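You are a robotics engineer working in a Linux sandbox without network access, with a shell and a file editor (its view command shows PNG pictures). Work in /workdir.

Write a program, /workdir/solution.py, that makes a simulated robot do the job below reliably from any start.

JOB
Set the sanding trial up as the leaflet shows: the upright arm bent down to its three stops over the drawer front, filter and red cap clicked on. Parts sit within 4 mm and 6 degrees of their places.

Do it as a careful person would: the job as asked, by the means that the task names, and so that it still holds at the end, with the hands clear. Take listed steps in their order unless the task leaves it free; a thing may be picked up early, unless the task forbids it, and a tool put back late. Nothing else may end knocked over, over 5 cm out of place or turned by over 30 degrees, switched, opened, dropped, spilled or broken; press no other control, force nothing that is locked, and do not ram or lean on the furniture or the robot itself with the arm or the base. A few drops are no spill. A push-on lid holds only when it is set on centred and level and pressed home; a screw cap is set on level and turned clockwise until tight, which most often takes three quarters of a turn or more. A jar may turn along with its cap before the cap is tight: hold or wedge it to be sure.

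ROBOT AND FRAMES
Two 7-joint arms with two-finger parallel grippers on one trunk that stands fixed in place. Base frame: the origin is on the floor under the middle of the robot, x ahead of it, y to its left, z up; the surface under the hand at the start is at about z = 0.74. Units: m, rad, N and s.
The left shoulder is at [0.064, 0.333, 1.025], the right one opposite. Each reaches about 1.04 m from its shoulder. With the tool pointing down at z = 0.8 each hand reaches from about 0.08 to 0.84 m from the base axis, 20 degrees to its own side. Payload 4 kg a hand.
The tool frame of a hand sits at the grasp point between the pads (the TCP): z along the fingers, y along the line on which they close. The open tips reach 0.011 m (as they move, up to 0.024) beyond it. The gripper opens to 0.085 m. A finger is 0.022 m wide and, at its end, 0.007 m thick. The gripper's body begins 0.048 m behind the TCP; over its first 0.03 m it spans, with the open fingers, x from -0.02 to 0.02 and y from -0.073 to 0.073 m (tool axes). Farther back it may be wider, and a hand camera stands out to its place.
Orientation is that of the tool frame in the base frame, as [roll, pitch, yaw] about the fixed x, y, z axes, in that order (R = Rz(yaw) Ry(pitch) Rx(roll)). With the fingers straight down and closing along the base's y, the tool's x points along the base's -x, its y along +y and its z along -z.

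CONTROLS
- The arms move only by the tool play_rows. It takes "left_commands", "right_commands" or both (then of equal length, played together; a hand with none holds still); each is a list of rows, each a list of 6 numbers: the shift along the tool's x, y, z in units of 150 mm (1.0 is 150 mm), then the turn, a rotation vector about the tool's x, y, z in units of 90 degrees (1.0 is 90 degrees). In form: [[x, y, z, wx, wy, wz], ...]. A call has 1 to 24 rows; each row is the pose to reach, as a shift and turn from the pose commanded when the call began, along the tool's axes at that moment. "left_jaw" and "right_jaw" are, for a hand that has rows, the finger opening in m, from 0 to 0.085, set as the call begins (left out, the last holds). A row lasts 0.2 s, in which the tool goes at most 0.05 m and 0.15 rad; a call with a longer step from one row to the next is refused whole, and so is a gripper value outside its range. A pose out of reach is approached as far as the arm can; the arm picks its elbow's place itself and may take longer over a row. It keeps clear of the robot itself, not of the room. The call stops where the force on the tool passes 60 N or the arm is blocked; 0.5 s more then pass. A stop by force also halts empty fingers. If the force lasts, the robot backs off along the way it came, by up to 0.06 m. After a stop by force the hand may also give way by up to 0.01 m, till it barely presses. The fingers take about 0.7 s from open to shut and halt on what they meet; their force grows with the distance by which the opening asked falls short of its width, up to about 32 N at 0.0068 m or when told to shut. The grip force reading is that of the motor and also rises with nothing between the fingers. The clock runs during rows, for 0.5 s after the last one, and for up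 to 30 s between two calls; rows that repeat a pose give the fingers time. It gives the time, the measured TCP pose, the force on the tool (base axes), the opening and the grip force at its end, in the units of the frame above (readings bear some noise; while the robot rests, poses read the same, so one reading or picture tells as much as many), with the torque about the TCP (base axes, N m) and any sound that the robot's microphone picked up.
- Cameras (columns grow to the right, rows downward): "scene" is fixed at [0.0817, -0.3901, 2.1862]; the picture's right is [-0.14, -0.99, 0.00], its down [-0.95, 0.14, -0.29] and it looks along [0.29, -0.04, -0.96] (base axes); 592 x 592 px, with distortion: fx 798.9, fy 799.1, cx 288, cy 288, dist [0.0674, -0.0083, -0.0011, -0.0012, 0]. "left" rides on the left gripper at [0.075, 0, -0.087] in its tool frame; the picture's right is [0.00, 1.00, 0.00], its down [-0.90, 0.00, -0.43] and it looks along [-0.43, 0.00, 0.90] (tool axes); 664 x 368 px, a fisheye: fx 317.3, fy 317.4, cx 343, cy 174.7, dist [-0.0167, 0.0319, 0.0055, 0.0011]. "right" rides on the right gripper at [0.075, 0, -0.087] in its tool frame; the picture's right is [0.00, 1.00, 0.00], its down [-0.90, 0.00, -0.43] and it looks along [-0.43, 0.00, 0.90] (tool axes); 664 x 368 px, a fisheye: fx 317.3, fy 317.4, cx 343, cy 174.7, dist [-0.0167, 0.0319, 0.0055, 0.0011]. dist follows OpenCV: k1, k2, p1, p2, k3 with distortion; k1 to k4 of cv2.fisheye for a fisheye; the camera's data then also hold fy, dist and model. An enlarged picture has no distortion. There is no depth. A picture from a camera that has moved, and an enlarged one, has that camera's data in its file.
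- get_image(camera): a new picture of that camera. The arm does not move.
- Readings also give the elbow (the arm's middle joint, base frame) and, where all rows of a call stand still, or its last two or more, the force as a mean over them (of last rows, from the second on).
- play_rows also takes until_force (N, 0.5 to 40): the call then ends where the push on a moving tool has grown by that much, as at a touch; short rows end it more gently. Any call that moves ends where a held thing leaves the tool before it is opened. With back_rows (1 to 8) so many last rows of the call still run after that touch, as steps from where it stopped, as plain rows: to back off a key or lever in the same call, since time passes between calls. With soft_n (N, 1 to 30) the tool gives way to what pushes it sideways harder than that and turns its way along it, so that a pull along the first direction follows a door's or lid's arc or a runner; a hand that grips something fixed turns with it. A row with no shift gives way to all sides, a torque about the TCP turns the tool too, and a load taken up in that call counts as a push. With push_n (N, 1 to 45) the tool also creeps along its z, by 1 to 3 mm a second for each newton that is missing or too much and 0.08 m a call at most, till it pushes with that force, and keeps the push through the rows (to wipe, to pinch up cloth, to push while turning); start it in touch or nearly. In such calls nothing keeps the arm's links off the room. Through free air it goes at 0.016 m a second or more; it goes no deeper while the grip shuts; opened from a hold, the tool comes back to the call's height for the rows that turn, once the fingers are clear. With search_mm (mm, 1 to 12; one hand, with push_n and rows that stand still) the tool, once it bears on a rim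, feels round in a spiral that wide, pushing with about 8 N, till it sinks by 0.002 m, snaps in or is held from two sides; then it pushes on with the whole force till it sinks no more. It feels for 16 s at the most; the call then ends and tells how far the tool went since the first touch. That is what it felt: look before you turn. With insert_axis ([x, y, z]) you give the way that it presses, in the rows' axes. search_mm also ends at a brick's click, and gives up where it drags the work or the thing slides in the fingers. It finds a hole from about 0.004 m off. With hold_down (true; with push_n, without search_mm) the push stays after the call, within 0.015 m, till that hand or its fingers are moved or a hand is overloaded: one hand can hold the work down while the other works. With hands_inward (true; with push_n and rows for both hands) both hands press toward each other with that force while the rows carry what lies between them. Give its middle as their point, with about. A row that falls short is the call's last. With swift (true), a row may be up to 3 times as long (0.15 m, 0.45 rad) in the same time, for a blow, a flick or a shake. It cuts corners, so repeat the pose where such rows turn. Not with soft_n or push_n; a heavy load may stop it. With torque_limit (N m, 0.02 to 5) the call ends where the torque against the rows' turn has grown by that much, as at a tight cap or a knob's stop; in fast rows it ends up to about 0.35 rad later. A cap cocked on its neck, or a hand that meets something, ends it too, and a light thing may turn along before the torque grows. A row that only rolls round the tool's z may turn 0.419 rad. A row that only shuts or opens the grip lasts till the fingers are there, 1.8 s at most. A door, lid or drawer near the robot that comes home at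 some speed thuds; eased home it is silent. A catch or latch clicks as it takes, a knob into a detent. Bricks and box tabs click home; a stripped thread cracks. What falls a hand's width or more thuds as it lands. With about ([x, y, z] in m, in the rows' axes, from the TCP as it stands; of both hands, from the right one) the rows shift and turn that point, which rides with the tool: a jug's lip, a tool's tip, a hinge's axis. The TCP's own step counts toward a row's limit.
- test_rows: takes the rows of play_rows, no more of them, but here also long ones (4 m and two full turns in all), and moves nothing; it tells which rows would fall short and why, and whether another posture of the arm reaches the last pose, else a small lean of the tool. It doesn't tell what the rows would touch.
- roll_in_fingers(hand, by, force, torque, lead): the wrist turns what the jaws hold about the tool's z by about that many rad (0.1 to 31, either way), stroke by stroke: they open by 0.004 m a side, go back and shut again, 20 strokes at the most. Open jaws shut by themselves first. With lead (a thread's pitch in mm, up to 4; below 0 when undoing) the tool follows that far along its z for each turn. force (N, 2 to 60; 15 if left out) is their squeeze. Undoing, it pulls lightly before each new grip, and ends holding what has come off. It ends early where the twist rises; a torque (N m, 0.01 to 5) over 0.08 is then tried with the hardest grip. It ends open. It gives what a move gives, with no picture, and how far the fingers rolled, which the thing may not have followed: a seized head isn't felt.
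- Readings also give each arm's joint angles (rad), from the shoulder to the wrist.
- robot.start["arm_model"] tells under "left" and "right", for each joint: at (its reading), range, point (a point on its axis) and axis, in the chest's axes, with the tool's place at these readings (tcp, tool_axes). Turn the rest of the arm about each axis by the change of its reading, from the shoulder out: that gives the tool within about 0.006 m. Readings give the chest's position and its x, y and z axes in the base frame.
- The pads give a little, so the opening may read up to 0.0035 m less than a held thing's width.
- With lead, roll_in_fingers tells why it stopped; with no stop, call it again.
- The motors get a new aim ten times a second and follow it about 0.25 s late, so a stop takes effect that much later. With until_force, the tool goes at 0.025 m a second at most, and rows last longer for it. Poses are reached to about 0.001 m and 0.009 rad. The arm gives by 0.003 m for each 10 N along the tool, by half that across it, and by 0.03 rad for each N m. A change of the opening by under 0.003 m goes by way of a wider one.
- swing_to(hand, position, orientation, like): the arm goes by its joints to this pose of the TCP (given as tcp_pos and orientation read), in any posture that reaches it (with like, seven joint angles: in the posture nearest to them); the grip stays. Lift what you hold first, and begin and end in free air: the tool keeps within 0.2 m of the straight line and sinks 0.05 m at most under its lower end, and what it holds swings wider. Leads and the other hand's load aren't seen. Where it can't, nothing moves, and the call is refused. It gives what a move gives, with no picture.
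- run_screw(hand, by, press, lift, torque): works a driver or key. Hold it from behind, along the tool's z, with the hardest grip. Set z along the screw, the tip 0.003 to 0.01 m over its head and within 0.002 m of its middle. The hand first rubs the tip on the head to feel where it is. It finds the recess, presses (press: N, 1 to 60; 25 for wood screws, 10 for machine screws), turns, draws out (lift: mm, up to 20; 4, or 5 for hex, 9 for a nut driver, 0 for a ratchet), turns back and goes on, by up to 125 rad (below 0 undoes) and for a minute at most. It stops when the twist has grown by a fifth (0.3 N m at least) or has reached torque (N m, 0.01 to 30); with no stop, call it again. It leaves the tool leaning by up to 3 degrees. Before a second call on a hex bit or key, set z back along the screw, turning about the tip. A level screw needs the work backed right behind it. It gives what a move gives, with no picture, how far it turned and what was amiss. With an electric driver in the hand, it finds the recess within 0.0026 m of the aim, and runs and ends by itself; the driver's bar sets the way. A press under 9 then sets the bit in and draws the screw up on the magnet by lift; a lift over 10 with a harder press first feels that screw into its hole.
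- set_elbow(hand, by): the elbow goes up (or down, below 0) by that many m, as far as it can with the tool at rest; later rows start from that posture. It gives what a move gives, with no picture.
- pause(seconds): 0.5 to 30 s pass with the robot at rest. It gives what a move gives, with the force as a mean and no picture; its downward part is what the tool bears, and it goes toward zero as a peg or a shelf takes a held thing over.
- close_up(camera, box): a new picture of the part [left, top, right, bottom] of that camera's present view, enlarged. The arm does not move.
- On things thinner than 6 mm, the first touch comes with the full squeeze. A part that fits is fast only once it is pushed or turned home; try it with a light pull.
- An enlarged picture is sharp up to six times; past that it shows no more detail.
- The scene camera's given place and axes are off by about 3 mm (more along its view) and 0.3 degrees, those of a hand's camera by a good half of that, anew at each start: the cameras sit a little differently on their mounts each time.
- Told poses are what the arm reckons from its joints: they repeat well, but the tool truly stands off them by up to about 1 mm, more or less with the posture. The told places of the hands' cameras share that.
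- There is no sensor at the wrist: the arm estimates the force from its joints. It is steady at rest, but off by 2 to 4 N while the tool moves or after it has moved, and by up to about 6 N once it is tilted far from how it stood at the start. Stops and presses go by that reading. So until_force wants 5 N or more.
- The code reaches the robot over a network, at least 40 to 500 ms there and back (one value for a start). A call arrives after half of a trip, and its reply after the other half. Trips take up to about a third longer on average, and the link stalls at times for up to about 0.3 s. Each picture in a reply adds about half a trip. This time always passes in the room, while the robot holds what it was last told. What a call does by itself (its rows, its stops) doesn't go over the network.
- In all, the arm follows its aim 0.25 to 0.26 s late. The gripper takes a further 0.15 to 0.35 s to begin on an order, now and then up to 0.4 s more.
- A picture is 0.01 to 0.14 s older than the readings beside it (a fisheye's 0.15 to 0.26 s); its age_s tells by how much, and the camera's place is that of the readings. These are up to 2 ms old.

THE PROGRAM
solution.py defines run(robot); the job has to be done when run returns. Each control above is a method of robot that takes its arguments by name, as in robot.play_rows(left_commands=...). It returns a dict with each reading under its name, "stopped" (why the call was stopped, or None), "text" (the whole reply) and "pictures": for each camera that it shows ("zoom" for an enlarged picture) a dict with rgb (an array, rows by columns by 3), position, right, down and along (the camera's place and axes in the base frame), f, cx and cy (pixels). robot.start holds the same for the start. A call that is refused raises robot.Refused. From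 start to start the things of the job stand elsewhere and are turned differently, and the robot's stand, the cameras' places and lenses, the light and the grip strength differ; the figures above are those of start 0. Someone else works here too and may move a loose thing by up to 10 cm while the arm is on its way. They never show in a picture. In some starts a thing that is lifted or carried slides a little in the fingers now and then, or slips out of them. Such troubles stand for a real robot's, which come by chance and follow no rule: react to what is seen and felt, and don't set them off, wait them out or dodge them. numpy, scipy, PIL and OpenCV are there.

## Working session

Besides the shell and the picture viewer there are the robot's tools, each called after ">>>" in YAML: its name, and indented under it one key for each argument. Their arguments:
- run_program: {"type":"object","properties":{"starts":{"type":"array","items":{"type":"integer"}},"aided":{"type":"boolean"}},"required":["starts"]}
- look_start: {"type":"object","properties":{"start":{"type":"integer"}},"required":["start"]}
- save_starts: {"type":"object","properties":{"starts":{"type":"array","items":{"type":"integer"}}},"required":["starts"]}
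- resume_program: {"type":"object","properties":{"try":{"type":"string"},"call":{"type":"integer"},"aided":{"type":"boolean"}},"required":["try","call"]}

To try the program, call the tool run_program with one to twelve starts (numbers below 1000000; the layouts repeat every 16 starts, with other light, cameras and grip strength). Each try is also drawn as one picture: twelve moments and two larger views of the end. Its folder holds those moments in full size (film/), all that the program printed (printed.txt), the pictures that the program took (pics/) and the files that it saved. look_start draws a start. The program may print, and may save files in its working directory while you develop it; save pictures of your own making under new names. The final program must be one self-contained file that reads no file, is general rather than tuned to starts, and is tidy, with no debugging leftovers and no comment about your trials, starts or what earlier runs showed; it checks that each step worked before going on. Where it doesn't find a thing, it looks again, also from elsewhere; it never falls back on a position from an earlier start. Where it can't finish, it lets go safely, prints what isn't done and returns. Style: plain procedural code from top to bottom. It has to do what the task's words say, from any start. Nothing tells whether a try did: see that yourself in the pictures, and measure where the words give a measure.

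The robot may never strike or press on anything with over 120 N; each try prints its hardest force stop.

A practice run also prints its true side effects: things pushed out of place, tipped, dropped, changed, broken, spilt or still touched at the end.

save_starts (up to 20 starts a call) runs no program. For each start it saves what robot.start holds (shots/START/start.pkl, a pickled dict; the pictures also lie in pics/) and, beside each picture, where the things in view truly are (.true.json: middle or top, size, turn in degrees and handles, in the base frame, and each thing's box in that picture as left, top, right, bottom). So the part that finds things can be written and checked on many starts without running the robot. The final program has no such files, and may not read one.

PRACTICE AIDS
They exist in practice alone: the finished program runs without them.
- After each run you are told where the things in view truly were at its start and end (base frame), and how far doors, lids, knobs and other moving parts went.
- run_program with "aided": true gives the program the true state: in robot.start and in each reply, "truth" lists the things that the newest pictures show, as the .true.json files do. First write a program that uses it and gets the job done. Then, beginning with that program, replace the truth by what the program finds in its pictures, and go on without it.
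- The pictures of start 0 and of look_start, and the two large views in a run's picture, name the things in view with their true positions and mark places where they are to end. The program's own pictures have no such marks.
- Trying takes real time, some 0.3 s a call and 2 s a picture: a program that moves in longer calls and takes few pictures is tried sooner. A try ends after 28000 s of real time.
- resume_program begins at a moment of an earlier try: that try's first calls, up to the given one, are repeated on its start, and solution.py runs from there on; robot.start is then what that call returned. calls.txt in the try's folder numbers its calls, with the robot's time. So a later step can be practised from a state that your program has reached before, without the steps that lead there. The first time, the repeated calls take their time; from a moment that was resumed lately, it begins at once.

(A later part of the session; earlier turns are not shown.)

```bash
cd /workdir && ls && wc -l src/* && cat mk.sh dev.sh
```

```text
bak
dev.sh
mk.sh
my
pics
runs
shots
solution.py
src
start0
   106 src/10_head.py
    65 src/15_kinds.py
   138 src/20_kin.py
   125 src/30_world.py
   219 src/40_motion.py
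   135 src/50_cam.py
   142 src/55_look.py
   178 src/60_fit.py
   136 src/65_find.py
   207 src/70_plan.py
   225 src/80_handle.py
    66 src/85_bend.py
   114 src/90_main.py
    56 src/base0.py
    26 src/dev_collect.py
    37 src/dev_log.py
    45 src/dev_push.py
    48 src/dev_run.py
    21 src/dev_stock.py
    18 src/kin0.py
  2107 total
#!/bin/bash
# usage: mk.sh [dev file ...]
cd /workdir; cat src/[0-9]*.py "$@" > solution.py; python3 -c "import ast;ast.parse(open('/workdir/solution.py').read())"
#!/bin/bash
cd /workdir; ./mk.sh src/dev_log.py src/dev_run.py "$@"
```

```bash
cd /workdir && cat src/10_head.py src/15_kinds.py src/20_kin.py src/30_world.py
```

```text
"""Sets the sanding trial up as its leaflet shows.

Order of work: back fence, four bench dogs, drawer front, the model arm bent to its three
stops, dust filter, two ring weights, keeper cap.

Poses are 4 x 4 matrices in the base frame. Fixed measures of the kit are given in the bed's
frame: origin on the floor under the middle of the bed, x toward the model arm, y toward the
leaflet, z up. A part's own frame has z pointing up when the part is in its place.
"""
from types import SimpleNamespace

import cv2
import numpy as np
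from scipy.optimize import least_squares
from scipy.sparse.csgraph import dijkstra
from scipy.spatial.transform import Rotation

HANDS = ("left", "right")
X, Y, Z = np.eye(3)
DEG = np.pi / 180

TABLE_Z, BOARD_Z, BLOCK_Z, BED_Z = 0.740, 0.752, 0.766, 0.770
FENCE_HOLES = np.array([[-0.095, 0.008, BED_Z], [0.005, 0.008, BED_Z]])
DOG_HOLES = np.array([[0.039, -0.030, BED_Z], [-0.129, -0.030, BED_Z],
                      [0.005, -0.068, BED_Z], [-0.095, -0.068, BED_Z]])
BED_HOLES = np.vstack([FENCE_HOLES, DOG_HOLES])
BLOCK_HOLES = np.array([[0.195, -0.100, BLOCK_Z], [0.240, -0.100, BLOCK_Z], [0.195, -0.055, BLOCK_Z],
                        [0.240, -0.055, BLOCK_Z], [-0.290, -0.050, BLOCK_Z], [-0.290, 0.050, BLOCK_Z]])
NEST = np.array([-0.045, -0.030, BED_Z])

# The model arm: its lowest pivot, the lengths of its two links and its three stops; the foot of
# the filter's port and of the post in the head's frame, and their lengths.
SHOULDER = np.array([0.122, 0.0, 0.802])
LINKS = (0.145, 0.125)
STOPS = np.array([20, 90, 70]) * DEG
PORT, PORT_LENGTH = np.array([0.055, 0.0, 0.060]), 0.012
POST, POST_LENGTH = np.array([0.0, 0.0, -0.024]), 0.037

# All that lies on the bench stays under LOW_Z; hands and their loads travel above HOVER_Z.
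LOW_Z, HOVER_Z = 0.805, 0.835

# What the program knows about the robot and the bench.
S = SimpleNamespace()


class Trouble(Exception):
    """An attempt at a step did not work out."""


class Stuck(Trouble):
    """There is no point in another attempt."""


# ---------------------------------------------------------------- poses

def frame(place=(0, 0, 0), axes=np.eye(3)):
    pose = np.eye(4)
    pose[:3, :3], pose[:3, 3] = axes, place
    return pose


def turn(vector):
    return frame(axes=Rotation.from_rotvec(vector).as_matrix())


def apply(pose, points):
    return np.asarray(points) @ pose[:3, :3].T + pose[:3, 3]


def shifted(pose, by):
    return frame(by) @ pose


def unit(vectors):
    return vectors / (np.linalg.norm(vectors, axis=-1, keepdims=True) + 1e-12)


def turn_between(first, second):
    """Rotation vector, in the first pose's axes, that leads to the second pose."""
    return Rotation.from_matrix(first[:3, :3].T @ second[:3, :3]).as_rotvec()


def between(first, second, share):
    pose = first @ turn(share * turn_between(first, second))
    pose[:3, 3] += share * (second[:3, 3] - first[:3, 3])
    return pose


def tool_axes(yaw, pitch=0.0):
    """Fingers down with the camera on the side of yaw; a positive pitch raises the camera."""
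    return turn(Z * yaw) @ turn(X * np.pi) @ turn(Y * pitch)


def on_bed(*points):
    return apply(S.bed, np.squeeze(points))


def in_bed(points):
    return apply(np.linalg.inv(S.bed), points)


def tip_reach(opening):
    """How far the finger tips stand out beyond the TCP."""
    return np.sqrt(0.0571 ** 2 - (opening / 2 - 0.0049) ** 2) - 0.0328


# ---------------------------------------------------------------- the loose parts

def circle(radius, count=24, z=0.0):
    angles = np.arange(count) * 2 * np.pi / count
    return np.column_stack([radius * np.cos(angles), radius * np.sin(angles), np.full(count, z)])


def turned(*profile):
    """Corner points of a round body with these (radius, height) steps."""
    return np.vstack([circle(radius, 36, z) for radius, z in profile])


def squared(*profile):
    """Corner points of a square body with these (half length, half width, height) steps."""
    return np.array([(a * x, b * y, z) for x, y, z in profile for a in (-1, 1) for b in (-1, 1)])


PIN = turned((0.004, 0), (0.004, -0.012), (0.0023, -0.014))

# For each kind of part: how many there are, its colour, its area from above in square mm, and its
# body's length (0 if round), width and height; the convex pieces whose outlines have that colour;
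# the pins or the hole on its underside; the range of heights at which the fingers may pinch it;
# how far above its seat it is let go, to slide home between its guides; whether it has to click.
KINDS = {kind.name: kind for kind in (
    SimpleNamespace(name="fence", count=1, colour="orange", area=(1100, 4500), length=0.14, width=0.016, height=0.014,
                    pieces=[squared((0.07, 0.008, 0), (0.07, 0.008, 0.0116), (0.0678, 0.0056, 0.014))],
                    marks=[PIN + X * 0.05, PIN - X * 0.05], waist=(0.001, 0.012), slide=0.003, clicks=False),
    SimpleNamespace(name="dog", count=4, colour="orange", area=(70, 800), length=0, width=0.016, height=0.014,
                    pieces=[turned((0.008, 0), (0.008, 0.011), (0.0057, 0.014))],
                    marks=[PIN], waist=(0, 0.011), slide=0.005, clicks=False),
    SimpleNamespace(name="drawer front", count=1, colour="white", area=(4500, 13000), length=0.15, width=0.058,
                    height=0.018, pieces=[squared((0.075, 0.029, 0.018))],
                    marks=[], waist=(0.004, 0.018), slide=0.006, clicks=False),
    SimpleNamespace(name="filter", count=1, colour="black", area=(200, 2200), length=0, width=0.031, height=0.05,
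                    pieces=[turned((0.015, 0.0445), (0.015, 0.05)), turned((0.0155, 0), (0.0155, 0.011))],
                    marks=[], waist=(0.03, 0.05), slide=0, clicks=True),
    SimpleNamespace(name="ring", count=2, colour="gold", area=(300, 3000), length=0, width=0.036, height=0.012,
                    pieces=[turned((0.018, 0.0003), (0.018, 0.0117))],
                    marks=[], waist=(0, 0.012), slide=0.002, clicks=False),
    SimpleNamespace(name="cap", count=1, colour="red", area=(90, 900), length=0, width=0.018, height=0.018,
                    pieces=[turned((0.0089, 0), (0.0089, 0.015), (0.0056, 0.018))],
                    marks=[turned((0.0046, 0))], waist=(0, 0.015), slide=0, clicks=True))}
ON_BED, ON_HEAD = ("fence", "dog", "drawer front"), ("filter", "ring", "cap")


def middle(part):
    return apply(part.pose, Z * part.kind.height / 2)


def corners(kind):
    """Points all over a part, pins included."""
    body = np.vstack(kind.pieces + [kind.pieces[0] * [1, 1, 0]])
    if kind.length:
        body = np.vstack([body * [share, 1, 1] for share in np.linspace(0, 1, 6)])
    return np.vstack([body[::1 if kind.length else 3]] + [mark[::6] for mark in kind.marks])


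def parts_of(kind, placed):
    return [part for part in S.parts if part.kind is kind and part.placed == placed]


def forget(part):
    S.parts = [one for one in S.parts if one is not part]


# ---------------------------------------------------------------- the robot's arms

def joints(hand):
    return np.array(S.reading[hand + "_joint angles"])


def tool(hand):
    axes = Rotation.from_euler("xyz", S.reading[hand + "_orientation"]).as_matrix()
    return frame(S.reading[hand + "_tcp_pos"], axes)


def other(hand):
    return HANDS[1 - HANDS.index(hand)]


def read_arm(hand):
    model = S.reading["arm_model"][hand]
    chest = frame(S.reading["chest position"], np.array(S.reading["chest axes"]).T)
    return SimpleNamespace(at=np.array(model["at"]), limits=np.array(model["range"]),
                           points=apply(chest, model["point"]),
                           axes=unit(np.array(model["axis"]) @ chest[:3, :3].T),
                           tool=chest @ frame(model["tcp"], np.array(model["tool_axes"]).T))


def chain(hand, postures):
    """Tool poses, joint points and joint axes for an array of postures."""
    arm = S.arms[hand]
    count = len(postures)
    axes, shift = np.tile(np.eye(3), (count, 1, 1)), np.zeros((count, 3))
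    points, directions = [], []
    for point, axis, angle in zip(arm.points, arm.axes, (postures - arm.at).T):
        points.append(axes @ point + shift)
        directions.append(axes @ axis)
        skew = np.cross(np.eye(3), axis)
        angle = angle[:, None, None]
        axes = axes @ (np.eye(3) + np.sin(angle) * skew + (1 - np.cos(angle)) * (skew @ skew))
        shift = points[-1] - axes @ point
    poses = np.tile(np.eye(4), (count, 1, 1))
    poses[:, :3, :3], poses[:, :3, 3] = axes, shift
    return poses @ arm.tool, np.stack(points, 1), np.stack(directions, 1)


def follow(hand, postures, goals, steps=4):
    """The postures that reach the goal poses with the least joint motion, and which got there."""
    for step in range(steps + 1):
        poses, points, axes = chain(hand, postures)
        twist = Rotation.from_matrix(goals[:, :3, :3] @ poses[:, :3, :3].transpose(0, 2, 1)).as_rotvec()
        miss = np.hstack([goals[:, :3, 3] - poses[:, :3, 3], twist])
        if step == steps:
            return postures, np.linalg.norm(miss, axis=1) < 0.002
        rates = np.concatenate([np.cross(axes, poses[:, None, :3, 3] - points), axes], 2)
        square = rates.transpose(0, 2, 1) @ rates + 1e-4 * np.eye(6)
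        change = (rates @ np.linalg.solve(square, miss[..., None]))[..., 0]
        postures = postures + change / np.maximum(1, np.abs(change).max(1, keepdims=True) / 0.4)


def limit_room(hand, postures):
    low, high = S.arms[hand].limits.T
    return np.minimum(postures - low, high - postures).min(-1)


def zyz_angles(axes, sign):
    return np.stack([np.arctan2(sign * axes[:, 1, 2], sign * axes[:, 0, 2]),
                     sign * np.arccos(np.clip(axes[:, 2, 2], -1, 1)),
                     np.arctan2(sign * axes[:, 2, 1], -sign * axes[:, 2, 0])], 1)


def wrist_lines(hand, goals):
    """The lines from the shoulder to the wrist for these tool poses, and the two links' lengths."""
    points = S.arms[hand].points
    wrists = goals[:, :3, 3] - np.linalg.norm(S.arms[hand].tool[:3, 3] - points[5]) * goals[:, :3, 2]
    return (wrists - np.append(points[0, :2], points[1, 2]),
            np.linalg.norm(points[3] - points[1]), np.linalg.norm(points[5] - points[3]))


def spare_reach(hand, goals):
    line, upper, fore = wrist_lines(hand, goals)
    return upper + fore - np.linalg.norm(line, axis=1)


def postures_for(hand, goals):
    """Postures with a raised elbow that reach the goals: (index of the goal, posture, swivel)."""
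    line, upper, fore = wrist_lines(hand, goals)
    span = np.linalg.norm(line, axis=1)
    index, swivel = np.meshgrid(np.flatnonzero((span > 0.23) & (span < upper + fore - 0.004)),
                                np.arange(-60, 61, 15) * DEG)
    index, swivel = index.ravel(), swivel.ravel()
    if not len(index):
        return index, np.zeros((0, 7)), swivel
    line, span = line[index], span[index, None]
    side = unit(np.cross(Z, line))
    hinge = np.cos(swivel)[:, None] * side + np.sin(swivel)[:, None] * np.cross(unit(line), side)
    lead = (upper ** 2 + span ** 2 - fore ** 2) / (2 * upper * span)
    first = lead * unit(line) + np.sqrt(1 - lead ** 2) * np.cross(unit(line), hinge)
    second = unit(line - upper * first)
    bend = np.arccos(np.clip((first * second).sum(1, keepdims=True), -1, 1))
    at_shoulder = np.stack([np.cross(hinge, first), hinge, first], 2)
    at_wrist = np.stack([np.cross(hinge, second), hinge, second], 1) @ (goals[index, :3, :3] * [-1, -1, 1])
    sense = np.sign(S.arms[hand].axes[0, 2])
    seeds = np.vstack([np.hstack([zyz_angles(at_shoulder, a), bend, zyz_angles(at_wrist, b)])
                       for a in (1, -1) for b in (1, -1)]) * [sense, 1, -sense, 1, -sense, 1, -sense]
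    index, swivel = np.tile(index, 4), np.tile(swivel, 4)
    keep = (limit_room(hand, seeds) > 0.03) & (np.abs(seeds[:, 2]) < 2.3)
    index, seeds, swivel = index[keep], seeds[keep], swivel[keep]
    if not len(index):
        return index, seeds, swivel
    postures, reached = follow(hand, seeds, goals[index], 3)
    return index[reached], postures[reached], swivel[reached]


def hand_balls(opening):
    """Spheres (x, y, z, radius) that enclose the gripper, in the tool frame."""
    tip, half = tip_reach(opening), opening / 2
    balls = [(0.075, 0, -0.104, 0.028), (0.045, 0, -0.118, 0.020), (-0.042, 0, -0.091, 0.022),
             (-0.042, 0, -0.110, 0.022), (0, 0, -0.070, 0.030), (0, 0, -0.108, 0.047),
             (0, 0, -0.150, 0.050), (0, 0, -0.195, 0.050), (0.055, 0, -0.149, 0.024)]
    for side in (-1, 1):
        balls += [(x, side * (half + 0.0037), tip - 0.0037, 0.0037) for x in (-0.0075, 0, 0.0075)]
        balls += [(x, side * (half + y), tip, 0) for x in (-0.011, 0.011) for y in (0, 0.007)]
        balls += [(x, side * (half + 0.0065), tip - back, 0.0065)
                  for x in (-0.005, 0.005) for back in (0.013, 0.023, 0.033)]
        balls += [(x, side * (half + 0.016), tip - 0.047, 0.014) for x in (-0.007, 0.007)]
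        balls += [(0, side * (half / 2 + 0.035), tip / 2 - 0.058, 0.021), (0, side * 0.055, -0.073, 0.023),
                  (0, side * (half / 2 + 0.012), -0.045, 0.022), (0.056, side * 0.030, -0.149, 0.025)]
    return np.array(balls)


ARM_RADII = np.array([0.062, 0.066, 0.072, 0.088, 0.072, 0.062, 0.060, 0.068, 0.080, 0.064])


def arm_balls(poses, points):
    """Centres of the spheres that enclose the upper arm, the forearm and the wrist."""
    shoulder, elbow, wrist = points[:, 1], points[:, 3], points[:, 5]
    return np.stack([shoulder + share * (elbow - shoulder) for share in (0.45, 0.65, 0.83, 1)]
                    + [elbow + share * (wrist - elbow) for share in (0.2, 0.4, 0.6, 0.8, 1)]
                    + [wrist + 0.06 * poses[:, :3, 2]], 1)


# ---------------------------------------------------------------- what is in the way

def solid(pose, half, radius=0.0):
    """A box with these half sizes, grown by the radius in its x-y plane (so also a cylinder)."""
    return np.concatenate([np.linalg.inv(pose)[:3].ravel(), half, [radius]])


def bed_box(x, y, z):
    low, high = np.array([x, y, z]).T
    return solid(S.bed @ frame((low + high) / 2), (high - low) / 2)


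def distances(points, solids):
    """Distance from each point to each solid; the solids make the last axis."""
    solids = np.asarray(solids, np.float32)
    poses = solids[:, :12].reshape(-1, 3, 4)
    flat = points.reshape(-1, 3).astype(np.float32)
    x, y, z = (np.maximum(np.abs(flat @ poses[:, i, :3].T + poses[:, i, 3]) - solids[:, 12 + i], 0)
               for i in range(3))
    across = np.maximum(np.sqrt(x * x + y * y) - solids[:, 15], 0)
    return np.sqrt(across * across + z * z).reshape(points.shape[:-1] + (len(solids),))


def link_frames(angles):
    """Frames of the model arm's upper arm, forearm and head: at the pivot, z along the link."""
    upper = S.bed @ frame(SHOULDER) @ turn(-Y * angles[0])
    fore = upper @ frame(Z * LINKS[0]) @ turn(-Y * angles[1])
    return upper, fore, fore @ frame(Z * LINKS[1]) @ turn(-Y * angles[2]) @ frame(Y * NEST[1])


def link_solids(angles):
    """The solids of the model arm, as one list for each of its three links."""
    upper, fore, head = link_frames(angles)
    across = turn(X * np.pi / 2)
    return ([solid(upper @ frame([0, 0.021, 0.073]), [0, 0, 0.06], 0.019),
             solid(upper @ frame([0, 0.042, LINKS[0]]) @ across, [0, 0, 0.047], 0.025)],
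            [solid(fore @ frame([0, 0.065, 0.063]), [0, 0, 0.05], 0.017),
             solid(fore @ frame([0, 0.065, LINKS[1]]) @ across, [0, 0, 0.023], 0.023),
             solid(fore @ frame([0, 0.018, LINKS[1]]) @ across, [0, 0, 0.026], 0.013)],
            [solid(head @ across, [0, 0, 0.026], 0.021),
             solid(head @ frame(Z * 0.043), [0, 0, 0.032], 0.026),
             solid(head @ frame(Z * 0.087), [0.04, 0.025, 0.013]),
             solid(head @ frame([0.045, 0, 0.066]), [0.028, 0.014, 0.006]),
             solid(head @ frame(PORT - Z * PORT_LENGTH / 2), [0, 0, PORT_LENGTH / 2], 0.009),
             solid(head @ frame(POST + Z * 0.003), [0, 0, 0.003], 0.016),
             solid(head @ frame(POST - Z * POST_LENGTH / 2), [0, 0, POST_LENGTH / 2], 0.004)])


def part_solid(part):
    kind, low = part.kind, corners(part.kind)[:, 2].min()
    pose, half = part.pose @ frame(Z * (kind.height + low) / 2), (kind.height - low) / 2
    if kind.length:
        return solid(pose, [kind.length / 2, kind.width / 2, half])
    return solid(pose, [0, 0, half], kind.width / 2)


def leaflet_solids():
    return [solid(pose @ turn(-X * 30 * DEG) @ frame([0, 0.03, 0.145]), [0.215, 0.032, 0.165]) for pose in S.leaflets]


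def fixed_solids():
    """The bench and what stands on it for good. Until the bed is found, all that lies low."""
    if S.bed is None:
        return [solid(frame([1.3, 0, 0.6]), [1.1, 2, 0.58])]
    return [bed_box((-0.6, 1.6), (-0.22, 0.8), (0.6, TABLE_Z)),
            bed_box((-0.315, 0.265), (-0.13, 0.13), (0.7, BOARD_Z)),
            bed_box((-0.15, 0.15), (-0.1, 0.1), (0.7, BED_Z)),
            bed_box((0.177, 0.258), (-0.118, -0.037), (0.7, BLOCK_Z)),
            bed_box((-0.303, -0.277), (-0.08, 0.08), (0.7, BLOCK_Z)),
            bed_box((0.095, 0.149), (-0.004, 0.094), (0.7, 0.828)),
            bed_box((0.36, 1.2), (0.06, 0.5), (0.7, 0.775)),
            bed_box((0.28, 0.5), (0.32, 0.5), (0.7, 0.80)),
            bed_box((0.55, 1.4), (0.33, 0.8), (0.7, 1.03)),
            bed_box((-2, 2), (0.6, 0.9), (0, 2)),
            solid(S.rail, [0.023, 0.1, 0.009])] + leaflet_solids()


def scene_solids(skip=()):
    """Everything on the bench, but for the parts to skip."""
    if S.bed is None:
        return fixed_solids()
    parts = [part_solid(part) for part in S.parts if not any(part is one for one in skip)]
    return fixed_solids() + sum(link_solids(S.bend), []) + parts


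def airspace_solids(skip=()):
    """What to keep clear of in free flight: also the layer in which unseen things may lie."""
    return scene_solids(skip) + ([] if S.bed is None else [bed_box((-0.6, 1.6), (-0.22, 0.8), (0.6, LOW_Z))])


def body_solids(hand, posture=None):
    """The robot's trunk, the scene camera, and the other arm in the given posture or as it stands."""
    solids = [solid(frame([0, 0, 0.68]), [0.16, 0.48, 0.05]), solid(frame([-0.065, 0, 1.0]), [0, 0, 0.3], 0.05),
              solid(frame([-0.05, 0, 1.5]), [0.085, 0.095, 0.13])]
    solids += [solid(frame(np.append(S.arms[one].points[0, :2], 0.88)), [0, 0, 0.19], 0.065) for one in HANDS]
    solids += [solid(frame(S.lenses["scene"].pose[:3, 3]), [0, 0, 0.06], 0.06)]
    poses, points, _ = chain(other(hand), (joints(other(hand)) if posture is None else posture)[None])
    solids += [solid(frame(centre), [0, 0, radius], radius + 0.01)
               for centre, radius in zip(arm_balls(poses, points)[0], ARM_RADII)]
    return solids + [solid(poses[0] @ frame([0.01, 0, -0.09]), [0, 0, 0.13], 0.095)]


def hand_gaps(poses, balls, solids):
    """Least gap between the hand and each solid, for each tool pose."""
    centres = balls[:, :3] @ poses[..., :3, :3].swapaxes(-1, -2) + poses[..., None, :3, 3]
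    return (distances(centres, solids) - balls[:, 3:]).min(-2)


def arm_gaps(hand, postures, solids):
    """Least gap between the arm's links and each solid; the last is from upper arm to gripper."""
    poses, points, _ = chain(hand, postures)
    centres = arm_balls(poses, points)
    gripper = poses[:, :3, 3] - 0.08 * poses[:, :3, 2]
    return np.column_stack([(distances(centres, solids) - ARM_RADII[:, None]).min(1),
                            np.linalg.norm(centres[:, :3] - gripper[:, None], axis=2).min(1) - 0.18])


def load_balls(part):
    """Points of a held part, as small spheres in the tool frame."""
    if part is None:
        return np.zeros((0, 4))
    points = apply(part.in_hand, corners(part.kind))
    return np.column_stack([points, np.full(len(points), 0.002)])
```

```bash
cd /workdir && cat src/40_motion.py src/50_cam.py
```

```text
# ---------------------------------------------------------------- moving

def note(reply):
    S.reading.update(reply)
    S.clicked |= any(word in reply.get("heard", "") for word in ("snap", "click"))
    return reply


def opening_of(hand):
    return S.reading[hand + "_opening"]


def glide(hand, goals, step=0.04, jaw=None, rest=0, **options):
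    """Move the tool along straight lines through the goal poses."""
    start = last = tool(hand)
    poses = []
    for goal in np.reshape(goals, (-1, 4, 4)):
        size = max(np.linalg.norm(goal[:3, 3] - last[:3, 3]) / step, np.linalg.norm(turn_between(last, goal)) / 0.12)
        count = max(1, int(np.ceil(size)))
        poses += [between(last, goal, (i + 1) / count) for i in range(count)]
        last = goal
    poses += [last] * rest
    if jaw is not None:
        options[hand + "_jaw"] = float(np.clip(jaw, 0, 0.085))
    while True:
        rows = [np.append((pose[:3, 3] - start[:3, 3]) @ start[:3, :3] / 0.15,
                          turn_between(start, pose) / (np.pi / 2)).tolist() for pose in poses[:24]]
        reply = note(S.robot.play_rows(**{hand + "_commands": rows}, **options))
        start, poses = poses[:24][-1], poses[24:]
        if reply["stopped"] or not poses:
            return reply


def set_jaw(hand, opening):
    return note(S.robot.play_rows(**{hand + "_commands": [[0] * 6], hand + "_jaw": float(opening)}))


def settle(hand, goal, step=0.04):
    """Glide to the pose through free air and take out what error is left."""
    for _ in range(3):
        if glide(hand, goal, step)["stopped"]:
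            raise Trouble("the hand met something on its way")
        error = np.linalg.norm(tool(hand)[:3, 3] - goal[:3, 3])
        if error < 0.0008 and np.linalg.norm(turn_between(tool(hand), goal)) < 0.012:
            return
    if error > 0.003:
        raise Trouble("the hand did not reach its pose")


JOINT_WEIGHTS = np.array([1.0, 1.0, 0.7, 0.8, 0.6, 0.7, 0.5])


def free_gaps(hand, postures, solids):
    """Least gap between the whole arm, with what it holds, and each solid."""
    balls = np.vstack([hand_balls(opening_of(hand)), load_balls(S.held[hand])])
    gaps = arm_gaps(hand, postures, solids)
    gaps[:, :-1] = np.minimum(gaps[:, :-1], hand_gaps(chain(hand, postures)[0], balls, solids))
    return gaps


def find_route(hand, goal, solids, margin):
    """Postures from the present one to the goal, joined by clear straight lines in joint space.
    A part is carried low and over the bench where that is possible."""
    ends = np.array([joints(hand), goal])
    end_gaps = free_gaps(hand, ends, solids)

    def clear(nodes, first, second):
        sweep = np.abs(nodes[first] - nodes[second]) @ [0.8, 0.8, 0.6, 0.6, 0.35, 0.35, 0.12]
        shares = np.linspace(0, 1, int(sweep / 0.025) + 3)
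        needed = margin
        for node, away in ((first, shares * sweep), (second, (1 - shares) * sweep)):
            if node < 2:
                needed = np.minimum(needed, end_gaps[node] - 0.002 + 0.08 * away[:, None])
        return (free_gaps(hand, nodes[first] + shares[:, None] * (nodes[second] - nodes[first]), solids) > needed).all()

    if clear(ends, 0, 1):
        return ends
    for spread in (0.0, 0.25, 0.6):
        shares = np.repeat([0, 0, 0.25, 0.5, 0.5, 0.75, 1, 1], 24)[:, None]
        seeds = ends[0] + shares * (ends[1] - ends[0]) + spread * S.random.normal(size=(len(shares), 7))
        goals = chain(hand, seeds)[0]
        goals[:, :2, 3] += S.random.normal(size=(len(goals), 2)) * 0.11
        goals[:, 2, 3] += S.random.uniform(0, 0.6, len(goals)) ** 2
        seeds = np.vstack([follow(hand, seeds, goals)[0], S.parked[hand]])
        usable = (limit_room(hand, seeds) > 0.05) & (seeds[:, 3] > 0.4) & (free_gaps(hand, seeds, solids).min(1) > margin)
        nodes = np.vstack([ends, seeds[usable]])
        lengths = np.linalg.norm((nodes[:, None] - nodes) * JOINT_WEIGHTS, axis=2) + 0.3
        if S.held[hand] is not None:
            places = in_bed(chain(hand, nodes)[0][:, :3, 3])
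            hazard = 1 + 6 * np.maximum(places[:, 2] - 0.9, 0) + 12 * np.maximum(-0.12 - places[:, 1], 0)
            lengths *= hazard[:, None] + hazard
        checked = {(0, 1)}
        lengths[0, 1] = lengths[1, 0] = 0
        for _ in range(400):
            before = dijkstra(lengths, indices=1, return_predecessors=True)[1]
            if before[0] < 0:
                break
            route = [0]
            while route[-1] != 1:
                route.append(before[route[-1]])
            for edge in zip(route, route[1:]):
                if edge not in checked and not clear(nodes, *edge):
                    lengths[edge] = lengths[edge[::-1]] = 0
                    break
                checked.add(edge)
            else:
                return nodes[route]
    return None


def swing(hand, start, goal):
    """Go straight in joint space, in pieces short enough for the tool to stay near its chord."""
    poses = chain(hand, np.linspace(start, goal, 9))[0]
    places = poses[:, :3, 3]
    bow = np.linalg.norm(places - np.linspace(places[0], places[-1], 9), axis=1).max()
    if bow > 0.1 or places[:, 2].min() < min(places[0, 2], places[-1, 2]) - 0.025:
        swing(hand, start, (start + goal) / 2)
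        swing(hand, (start + goal) / 2, goal)
        return
    try:
        reply = note(S.robot.swing_to(hand=hand, position=places[-1].tolist(), like=goal.tolist(),
                                      orientation=Rotation.from_matrix(poses[-1, :3, :3]).as_euler("xyz").tolist()))
    except S.robot.Refused:
        reply = glide(hand, poses[1:], 0.03)
    if reply["stopped"] or np.linalg.norm(tool(hand)[:3, 3] - places[-1]) > 0.01:
        raise Trouble(f"a swing fell short ({reply['stopped']})")


def travel(hand, goal):
    """Bring the arm to this posture through free air, with the other arm out of the way."""
    if S.busy not in (None, hand):
        park(S.busy)
    S.busy = hand
    solids = airspace_solids([S.held[hand]]) + body_solids(hand)
    for margin in (0.025, 0.012):
        route = find_route(hand, goal, solids, margin)
        if route is not None:
            for posture in route[1:]:
                swing(hand, joints(hand), posture)
            return
    raise Trouble("there is no clear way for the arm")


def parking_posture(hand):
    """A posture with the hand high up and to its own side."""
    side = np.sign(S.arms[hand].points[0, 1])
    goals = np.array([shifted(tool_axes(side * 55 * DEG), [0.22, side * 0.58, 1.24])])
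    _, postures, swivel = postures_for(hand, goals)
    return postures[np.argmin(np.abs(swivel) + np.abs(postures[:, [2, 4, 6]]).sum(1))]


def park(hand):
    if np.abs(joints(hand) - S.parked[hand])[[1, 3, 5]].max() > 0.1 or S.busy == hand:
        S.busy = None
        travel(hand, S.parked[hand])
    S.busy = None


def crowding(gaps, least=0.0015):
    """The cost of passing near solids, which make the last axis."""
    return np.where(gaps.min(-1) > least, 3 * (np.clip(1 - gaps / 0.007, 0, 1) ** 2).sum(-1), np.inf)


def choose(options, balls, solids, hands, least=0.0015, at_first=()):
    """Pick the cheapest option that an arm can carry out. An option has a cost and a path of tool
    poses, which is entered from free air and then followed along straight lines; further solids
    may count at its first pose only. Returns the option with its hand, its first posture and its
    whole cost filled in, or None."""
    if not options:
        return None
    paths = np.array([option.path for option in options])
    gaps = hand_gaps(paths, balls, solids)
    costs = np.array([option.cost for option in options]) + crowding(gaps.min(1), least)
    fit = np.flatnonzero(np.isfinite(costs) & (gaps[:, [0, -1]].min((1, 2)) > 0.01))
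    fit = fit[np.argsort(costs[fit])]
    best = None
    for first in range(0, len(fit), 48):
        batch = fit[first:first + 48]
        if best is not None and costs[batch[0]] > best.total - 1.0:
            break
        for hand in hands:
            found = cheapest_posture(hand, paths[batch], costs[batch], solids, at_first)
            if found is not None and (best is None or found[0] < best.total):
                best = SimpleNamespace(**vars(options[batch[found[1]]]), hand=hand, total=found[0], posture=found[2])
    return best


def cheapest_posture(hand, paths, costs, solids, at_first):
    index, postures, swivel = postures_for(hand, paths[:, 0])
    if not len(index):
        return None
    tracks, sound = [postures], np.ones(len(index), bool)
    for step in range(1, paths.shape[1]):
        postures, reached = follow(hand, postures, paths[index, step], 3)
        sound &= reached & (np.abs(postures - tracks[-1]).max(1) < 0.6)
        tracks.append(postures)
    tracks = np.stack(tracks, 1)
    room = limit_room(hand, tracks).min(1)
    totals = (costs[index] + 0.45 * np.linalg.norm((tracks[:, 0] - joints(hand)) * JOINT_WEIGHTS, axis=1)
              + 0.7 * swivel ** 2 + 5 * np.maximum(0.35 - room, 0) + 3 * np.maximum(0.7 - tracks[:, :, 3].min(1), 0)
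              + 1.0 * (S.busy not in (None, hand)) + np.clip(1.2 - 3 * tracks[:, :, 5].min(1), 0, 1.5))
    order = np.flatnonzero(sound & (room > 0.08) & (tracks[:, :, 3].min(1) > 0.25))
    order = order[np.argsort(totals[order])]
    around = solids + body_solids(hand, S.parked[other(hand)])
    best = None
    for first in range(0, len(order), 60):
        batch = order[first:first + 60]
        if best is not None and totals[batch[0]] > best[0]:
            break
        gaps = arm_gaps(hand, tracks[batch].reshape(-1, 7), around).reshape(len(batch), -1).min(1)
        if at_first:
            gaps = np.minimum(gaps, arm_gaps(hand, tracks[batch, 0], at_first).min(1))
        worth = np.where(gaps > 0.008, totals[batch] + 30 * np.maximum(0.04 - gaps, 0), np.inf)
        pick = np.argmin(worth)
        if np.isfinite(worth[pick]) and (best is None or worth[pick] < best[0]):
            best = worth[pick], index[batch[pick]], tracks[batch[pick], 0]
    return best


# ---------------------------------------------------------------- cameras

def as_view(picture, name):
    """A picture with its camera's pose (x right, y down, z along) and its lens."""
    axes = np.column_stack([picture["right"], picture["down"], picture["along"]])
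    told = frame(picture["position"], Rotation.from_matrix(axes).as_matrix())
    return SimpleNamespace(name=name, rgb=np.asarray(picture["rgb"]), told=told, pose=told @ S.mounts[name],
                           focal=np.array([picture["f"], picture.get("fy", picture["f"])]),
                           centre=np.array([picture["cx"], picture["cy"]]),
                           model=picture.get("model"), dist=picture.get("dist"), maps={})


def project(view, points):
    local = (np.asarray(points) - view.pose[:3, 3]) @ view.pose[:3, :3]
    flat, depth = local[..., :2], local[..., 2:]
    if view.model == "fisheye":
        angle = np.arctan2(np.linalg.norm(flat, axis=-1, keepdims=True), depth)
        flat = unit(flat) * angle * np.polyval([*view.dist[::-1], 1], angle ** 2)
    else:
        flat = flat / np.maximum(depth, 1e-3)
    if view.model == "radial":
        k1, k2, p1, p2, k3 = view.dist
        square = np.minimum((flat ** 2).sum(-1, keepdims=True), 1)
        flat = flat * (np.polyval([k3, k2, k1, 1], square) + 2 * (flat @ [p2, p1])[..., None]) + square * [p2, p1]
    return flat * view.focal + view.centre


def rays(view, pixels):
    flat = (np.asarray(pixels, float) - view.centre) / view.focal
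    if view.model is None:
        return unit(np.concatenate([flat, np.ones_like(flat[..., :1])], -1)) @ view.pose[:3, :3].T
    guess = flat
    for _ in range(6):
        size = np.linalg.norm(guess, axis=-1, keepdims=True)
        angle = size if view.model == "fisheye" else np.arctan(size)
        along = np.concatenate([unit(guess) * np.sin(angle), np.cos(angle)], -1) @ view.pose[:3, :3].T
        guess = guess + flat - (project(view, view.pose[:3, 3] + along) - view.centre) / view.focal
    return along


def at_height(view, pixels, height):
    along = rays(view, pixels)
    return view.pose[:3, 3] + along * (height - view.pose[2, 3]) / np.minimum(along[..., 2:], -1e-3)


def inside(view, pixels, border=0):
    size = np.array(view.rgb.shape[1::-1])
    return ((pixels >= border) & (pixels <= size - 1 - border)).all(-1)


def sample(view, image, points):
    """The image's values where the points appear; the points make a two-dimensional array."""
    return cv2.remap(image, project(view, points).astype(np.float32), None, cv2.INTER_LINEAR)


def snapshot(name):
    return as_view(S.robot.get_image(camera=name)["pictures"][name], name)


def camera_pose(hand):
    return tool(hand) @ S.lens_place[hand] @ S.mounts[hand]


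def close_up(hand, points, margin):
    """An enlarged picture of the points, with a margin in metres round them."""
    lens = SimpleNamespace(**{**vars(S.lenses[hand]), "pose": camera_pose(hand)})
    points = np.reshape(points, (-1, 3))
    pixels = project(lens, (points[:, None] + margin * np.vstack([np.eye(3), -np.eye(3)])).reshape(-1, 3))
    size = np.array(lens.rgb.shape[1::-1])
    middle, half = (pixels.min(0) + pixels.max(0)) / 2, max(np.ptp(pixels, axis=0).max() / 2, 50)
    box = np.append(np.clip(middle - half, 0, size - 20), np.clip(middle + half, 20, size))
    return as_view(S.robot.close_up(camera=hand, box=box.tolist())["pictures"]["zoom"], hand)


def grey(view):
    return cv2.cvtColor(view.rgb, cv2.COLOR_RGB2GRAY).astype(np.float32)


def grid(x, y, z, step):
    """Points on a level rectangle, as an array of rows."""
    columns, rows = np.meshgrid(np.arange(*x, step), np.arange(*y, step))
    return np.dstack([columns, rows, np.full_like(rows, z)])


def hidden(origin, points, solids, near=0.015):
    """Whether a solid stands between the origin and each point."""
    points = np.reshape(points, (-1, 3))
    back = origin - points
    lengths = np.linalg.norm(back, axis=1)[:, None, None]
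    steps = near + (np.minimum(lengths, 0.55) - near) * np.linspace(0, 1, 45)[:, None] ** 1.5
    return distances(points[:, None] + steps * unit(back)[:, None], solids).min((1, 2)) < 0.003


# ---------------------------------------------------------------- finding the bed

def dark_spots(view, points):
    """Places among the grid of points (1 mm apart) that look like a hole in an even surface."""
    flat = np.log(sample(view, grey(view), points) + 5)
    rim = np.stack([np.roll(flat, np.round(offset[:2]).astype(int), (0, 1)) for offset in circle(9, 12)])
    depth = np.partition(rim, 1, axis=0)[1] - cv2.GaussianBlur(flat, (0, 0), 1.8)
    peaks = (depth > 0.16) & (depth == cv2.dilate(depth, np.ones((13, 13)))) & (rim.std(0) < 0.5 * depth)
    return points[peaks][np.argsort(-depth[peaks])[:250]]


def yellowness(view):
    rgb = cv2.GaussianBlur(view.rgb.astype(np.float32), (0, 0), 1) + 5
    return np.log(rgb[..., 0] / rgb[..., 2])


def match_bed(view):
    """The bed's pose from the pattern of holes in this picture, and the number of holes that agree."""
    spots = dark_spots(view, grid((0.15, 0.95), (-0.95, 0.95), BED_Z, 0.001))
    spots = spots[:, 0] + 1j * spots[:, 1]
    holes = np.vstack([BED_HOLES, BLOCK_HOLES]) @ [1, 1j, 0]
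    colour = yellowness(view)
    on, off = grid((-0.13, 0.06), (-0.085, 0.06), BED_Z, 0.02), grid((-0.28, 0.1), (-0.122, -0.115), BOARD_Z, 0.02)
    best = None, 0
    for a, b in ((0, 1), (2, 3), (4, 5), (0, 4), (1, 5), (0, 2), (1, 3), (3, 4), (2, 5), (0, 5), (1, 4)):
        spans = spots - spots[:, None]
        for i, j in zip(*np.nonzero(np.abs(np.abs(spans) - abs(holes[b] - holes[a])) < 0.004)):
            spin = np.exp(1j * np.angle(spans[i, j] / (holes[b] - holes[a])))
            misses = np.abs(spots - (spots[i] + (holes[:, None] - holes[a]) * spin))
            found = misses.min(1) < np.repeat([0.005, 0.011], 6)
            if found[:6].sum() < 4 or found.sum() <= max(best[1], 4):
                continue
            seen, known = spots[misses.argmin(1)][found], holes[found]
            spin = np.exp(1j * np.angle(np.vdot(known - known.mean(), seen - seen.mean())))
            origin = seen.mean() - spin * known.mean()
            bed = frame([origin.real, origin.imag, 0]) @ turn(Z * np.angle(spin))
            contrast = np.median(sample(view, colour, apply(bed, off))) - np.median(sample(view, colour, apply(bed, on)))
            if contrast > 0.15 and bed[:3, 3] @ bed[:3, 1] > 0:
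                best = bed, found.sum()
    return best
```

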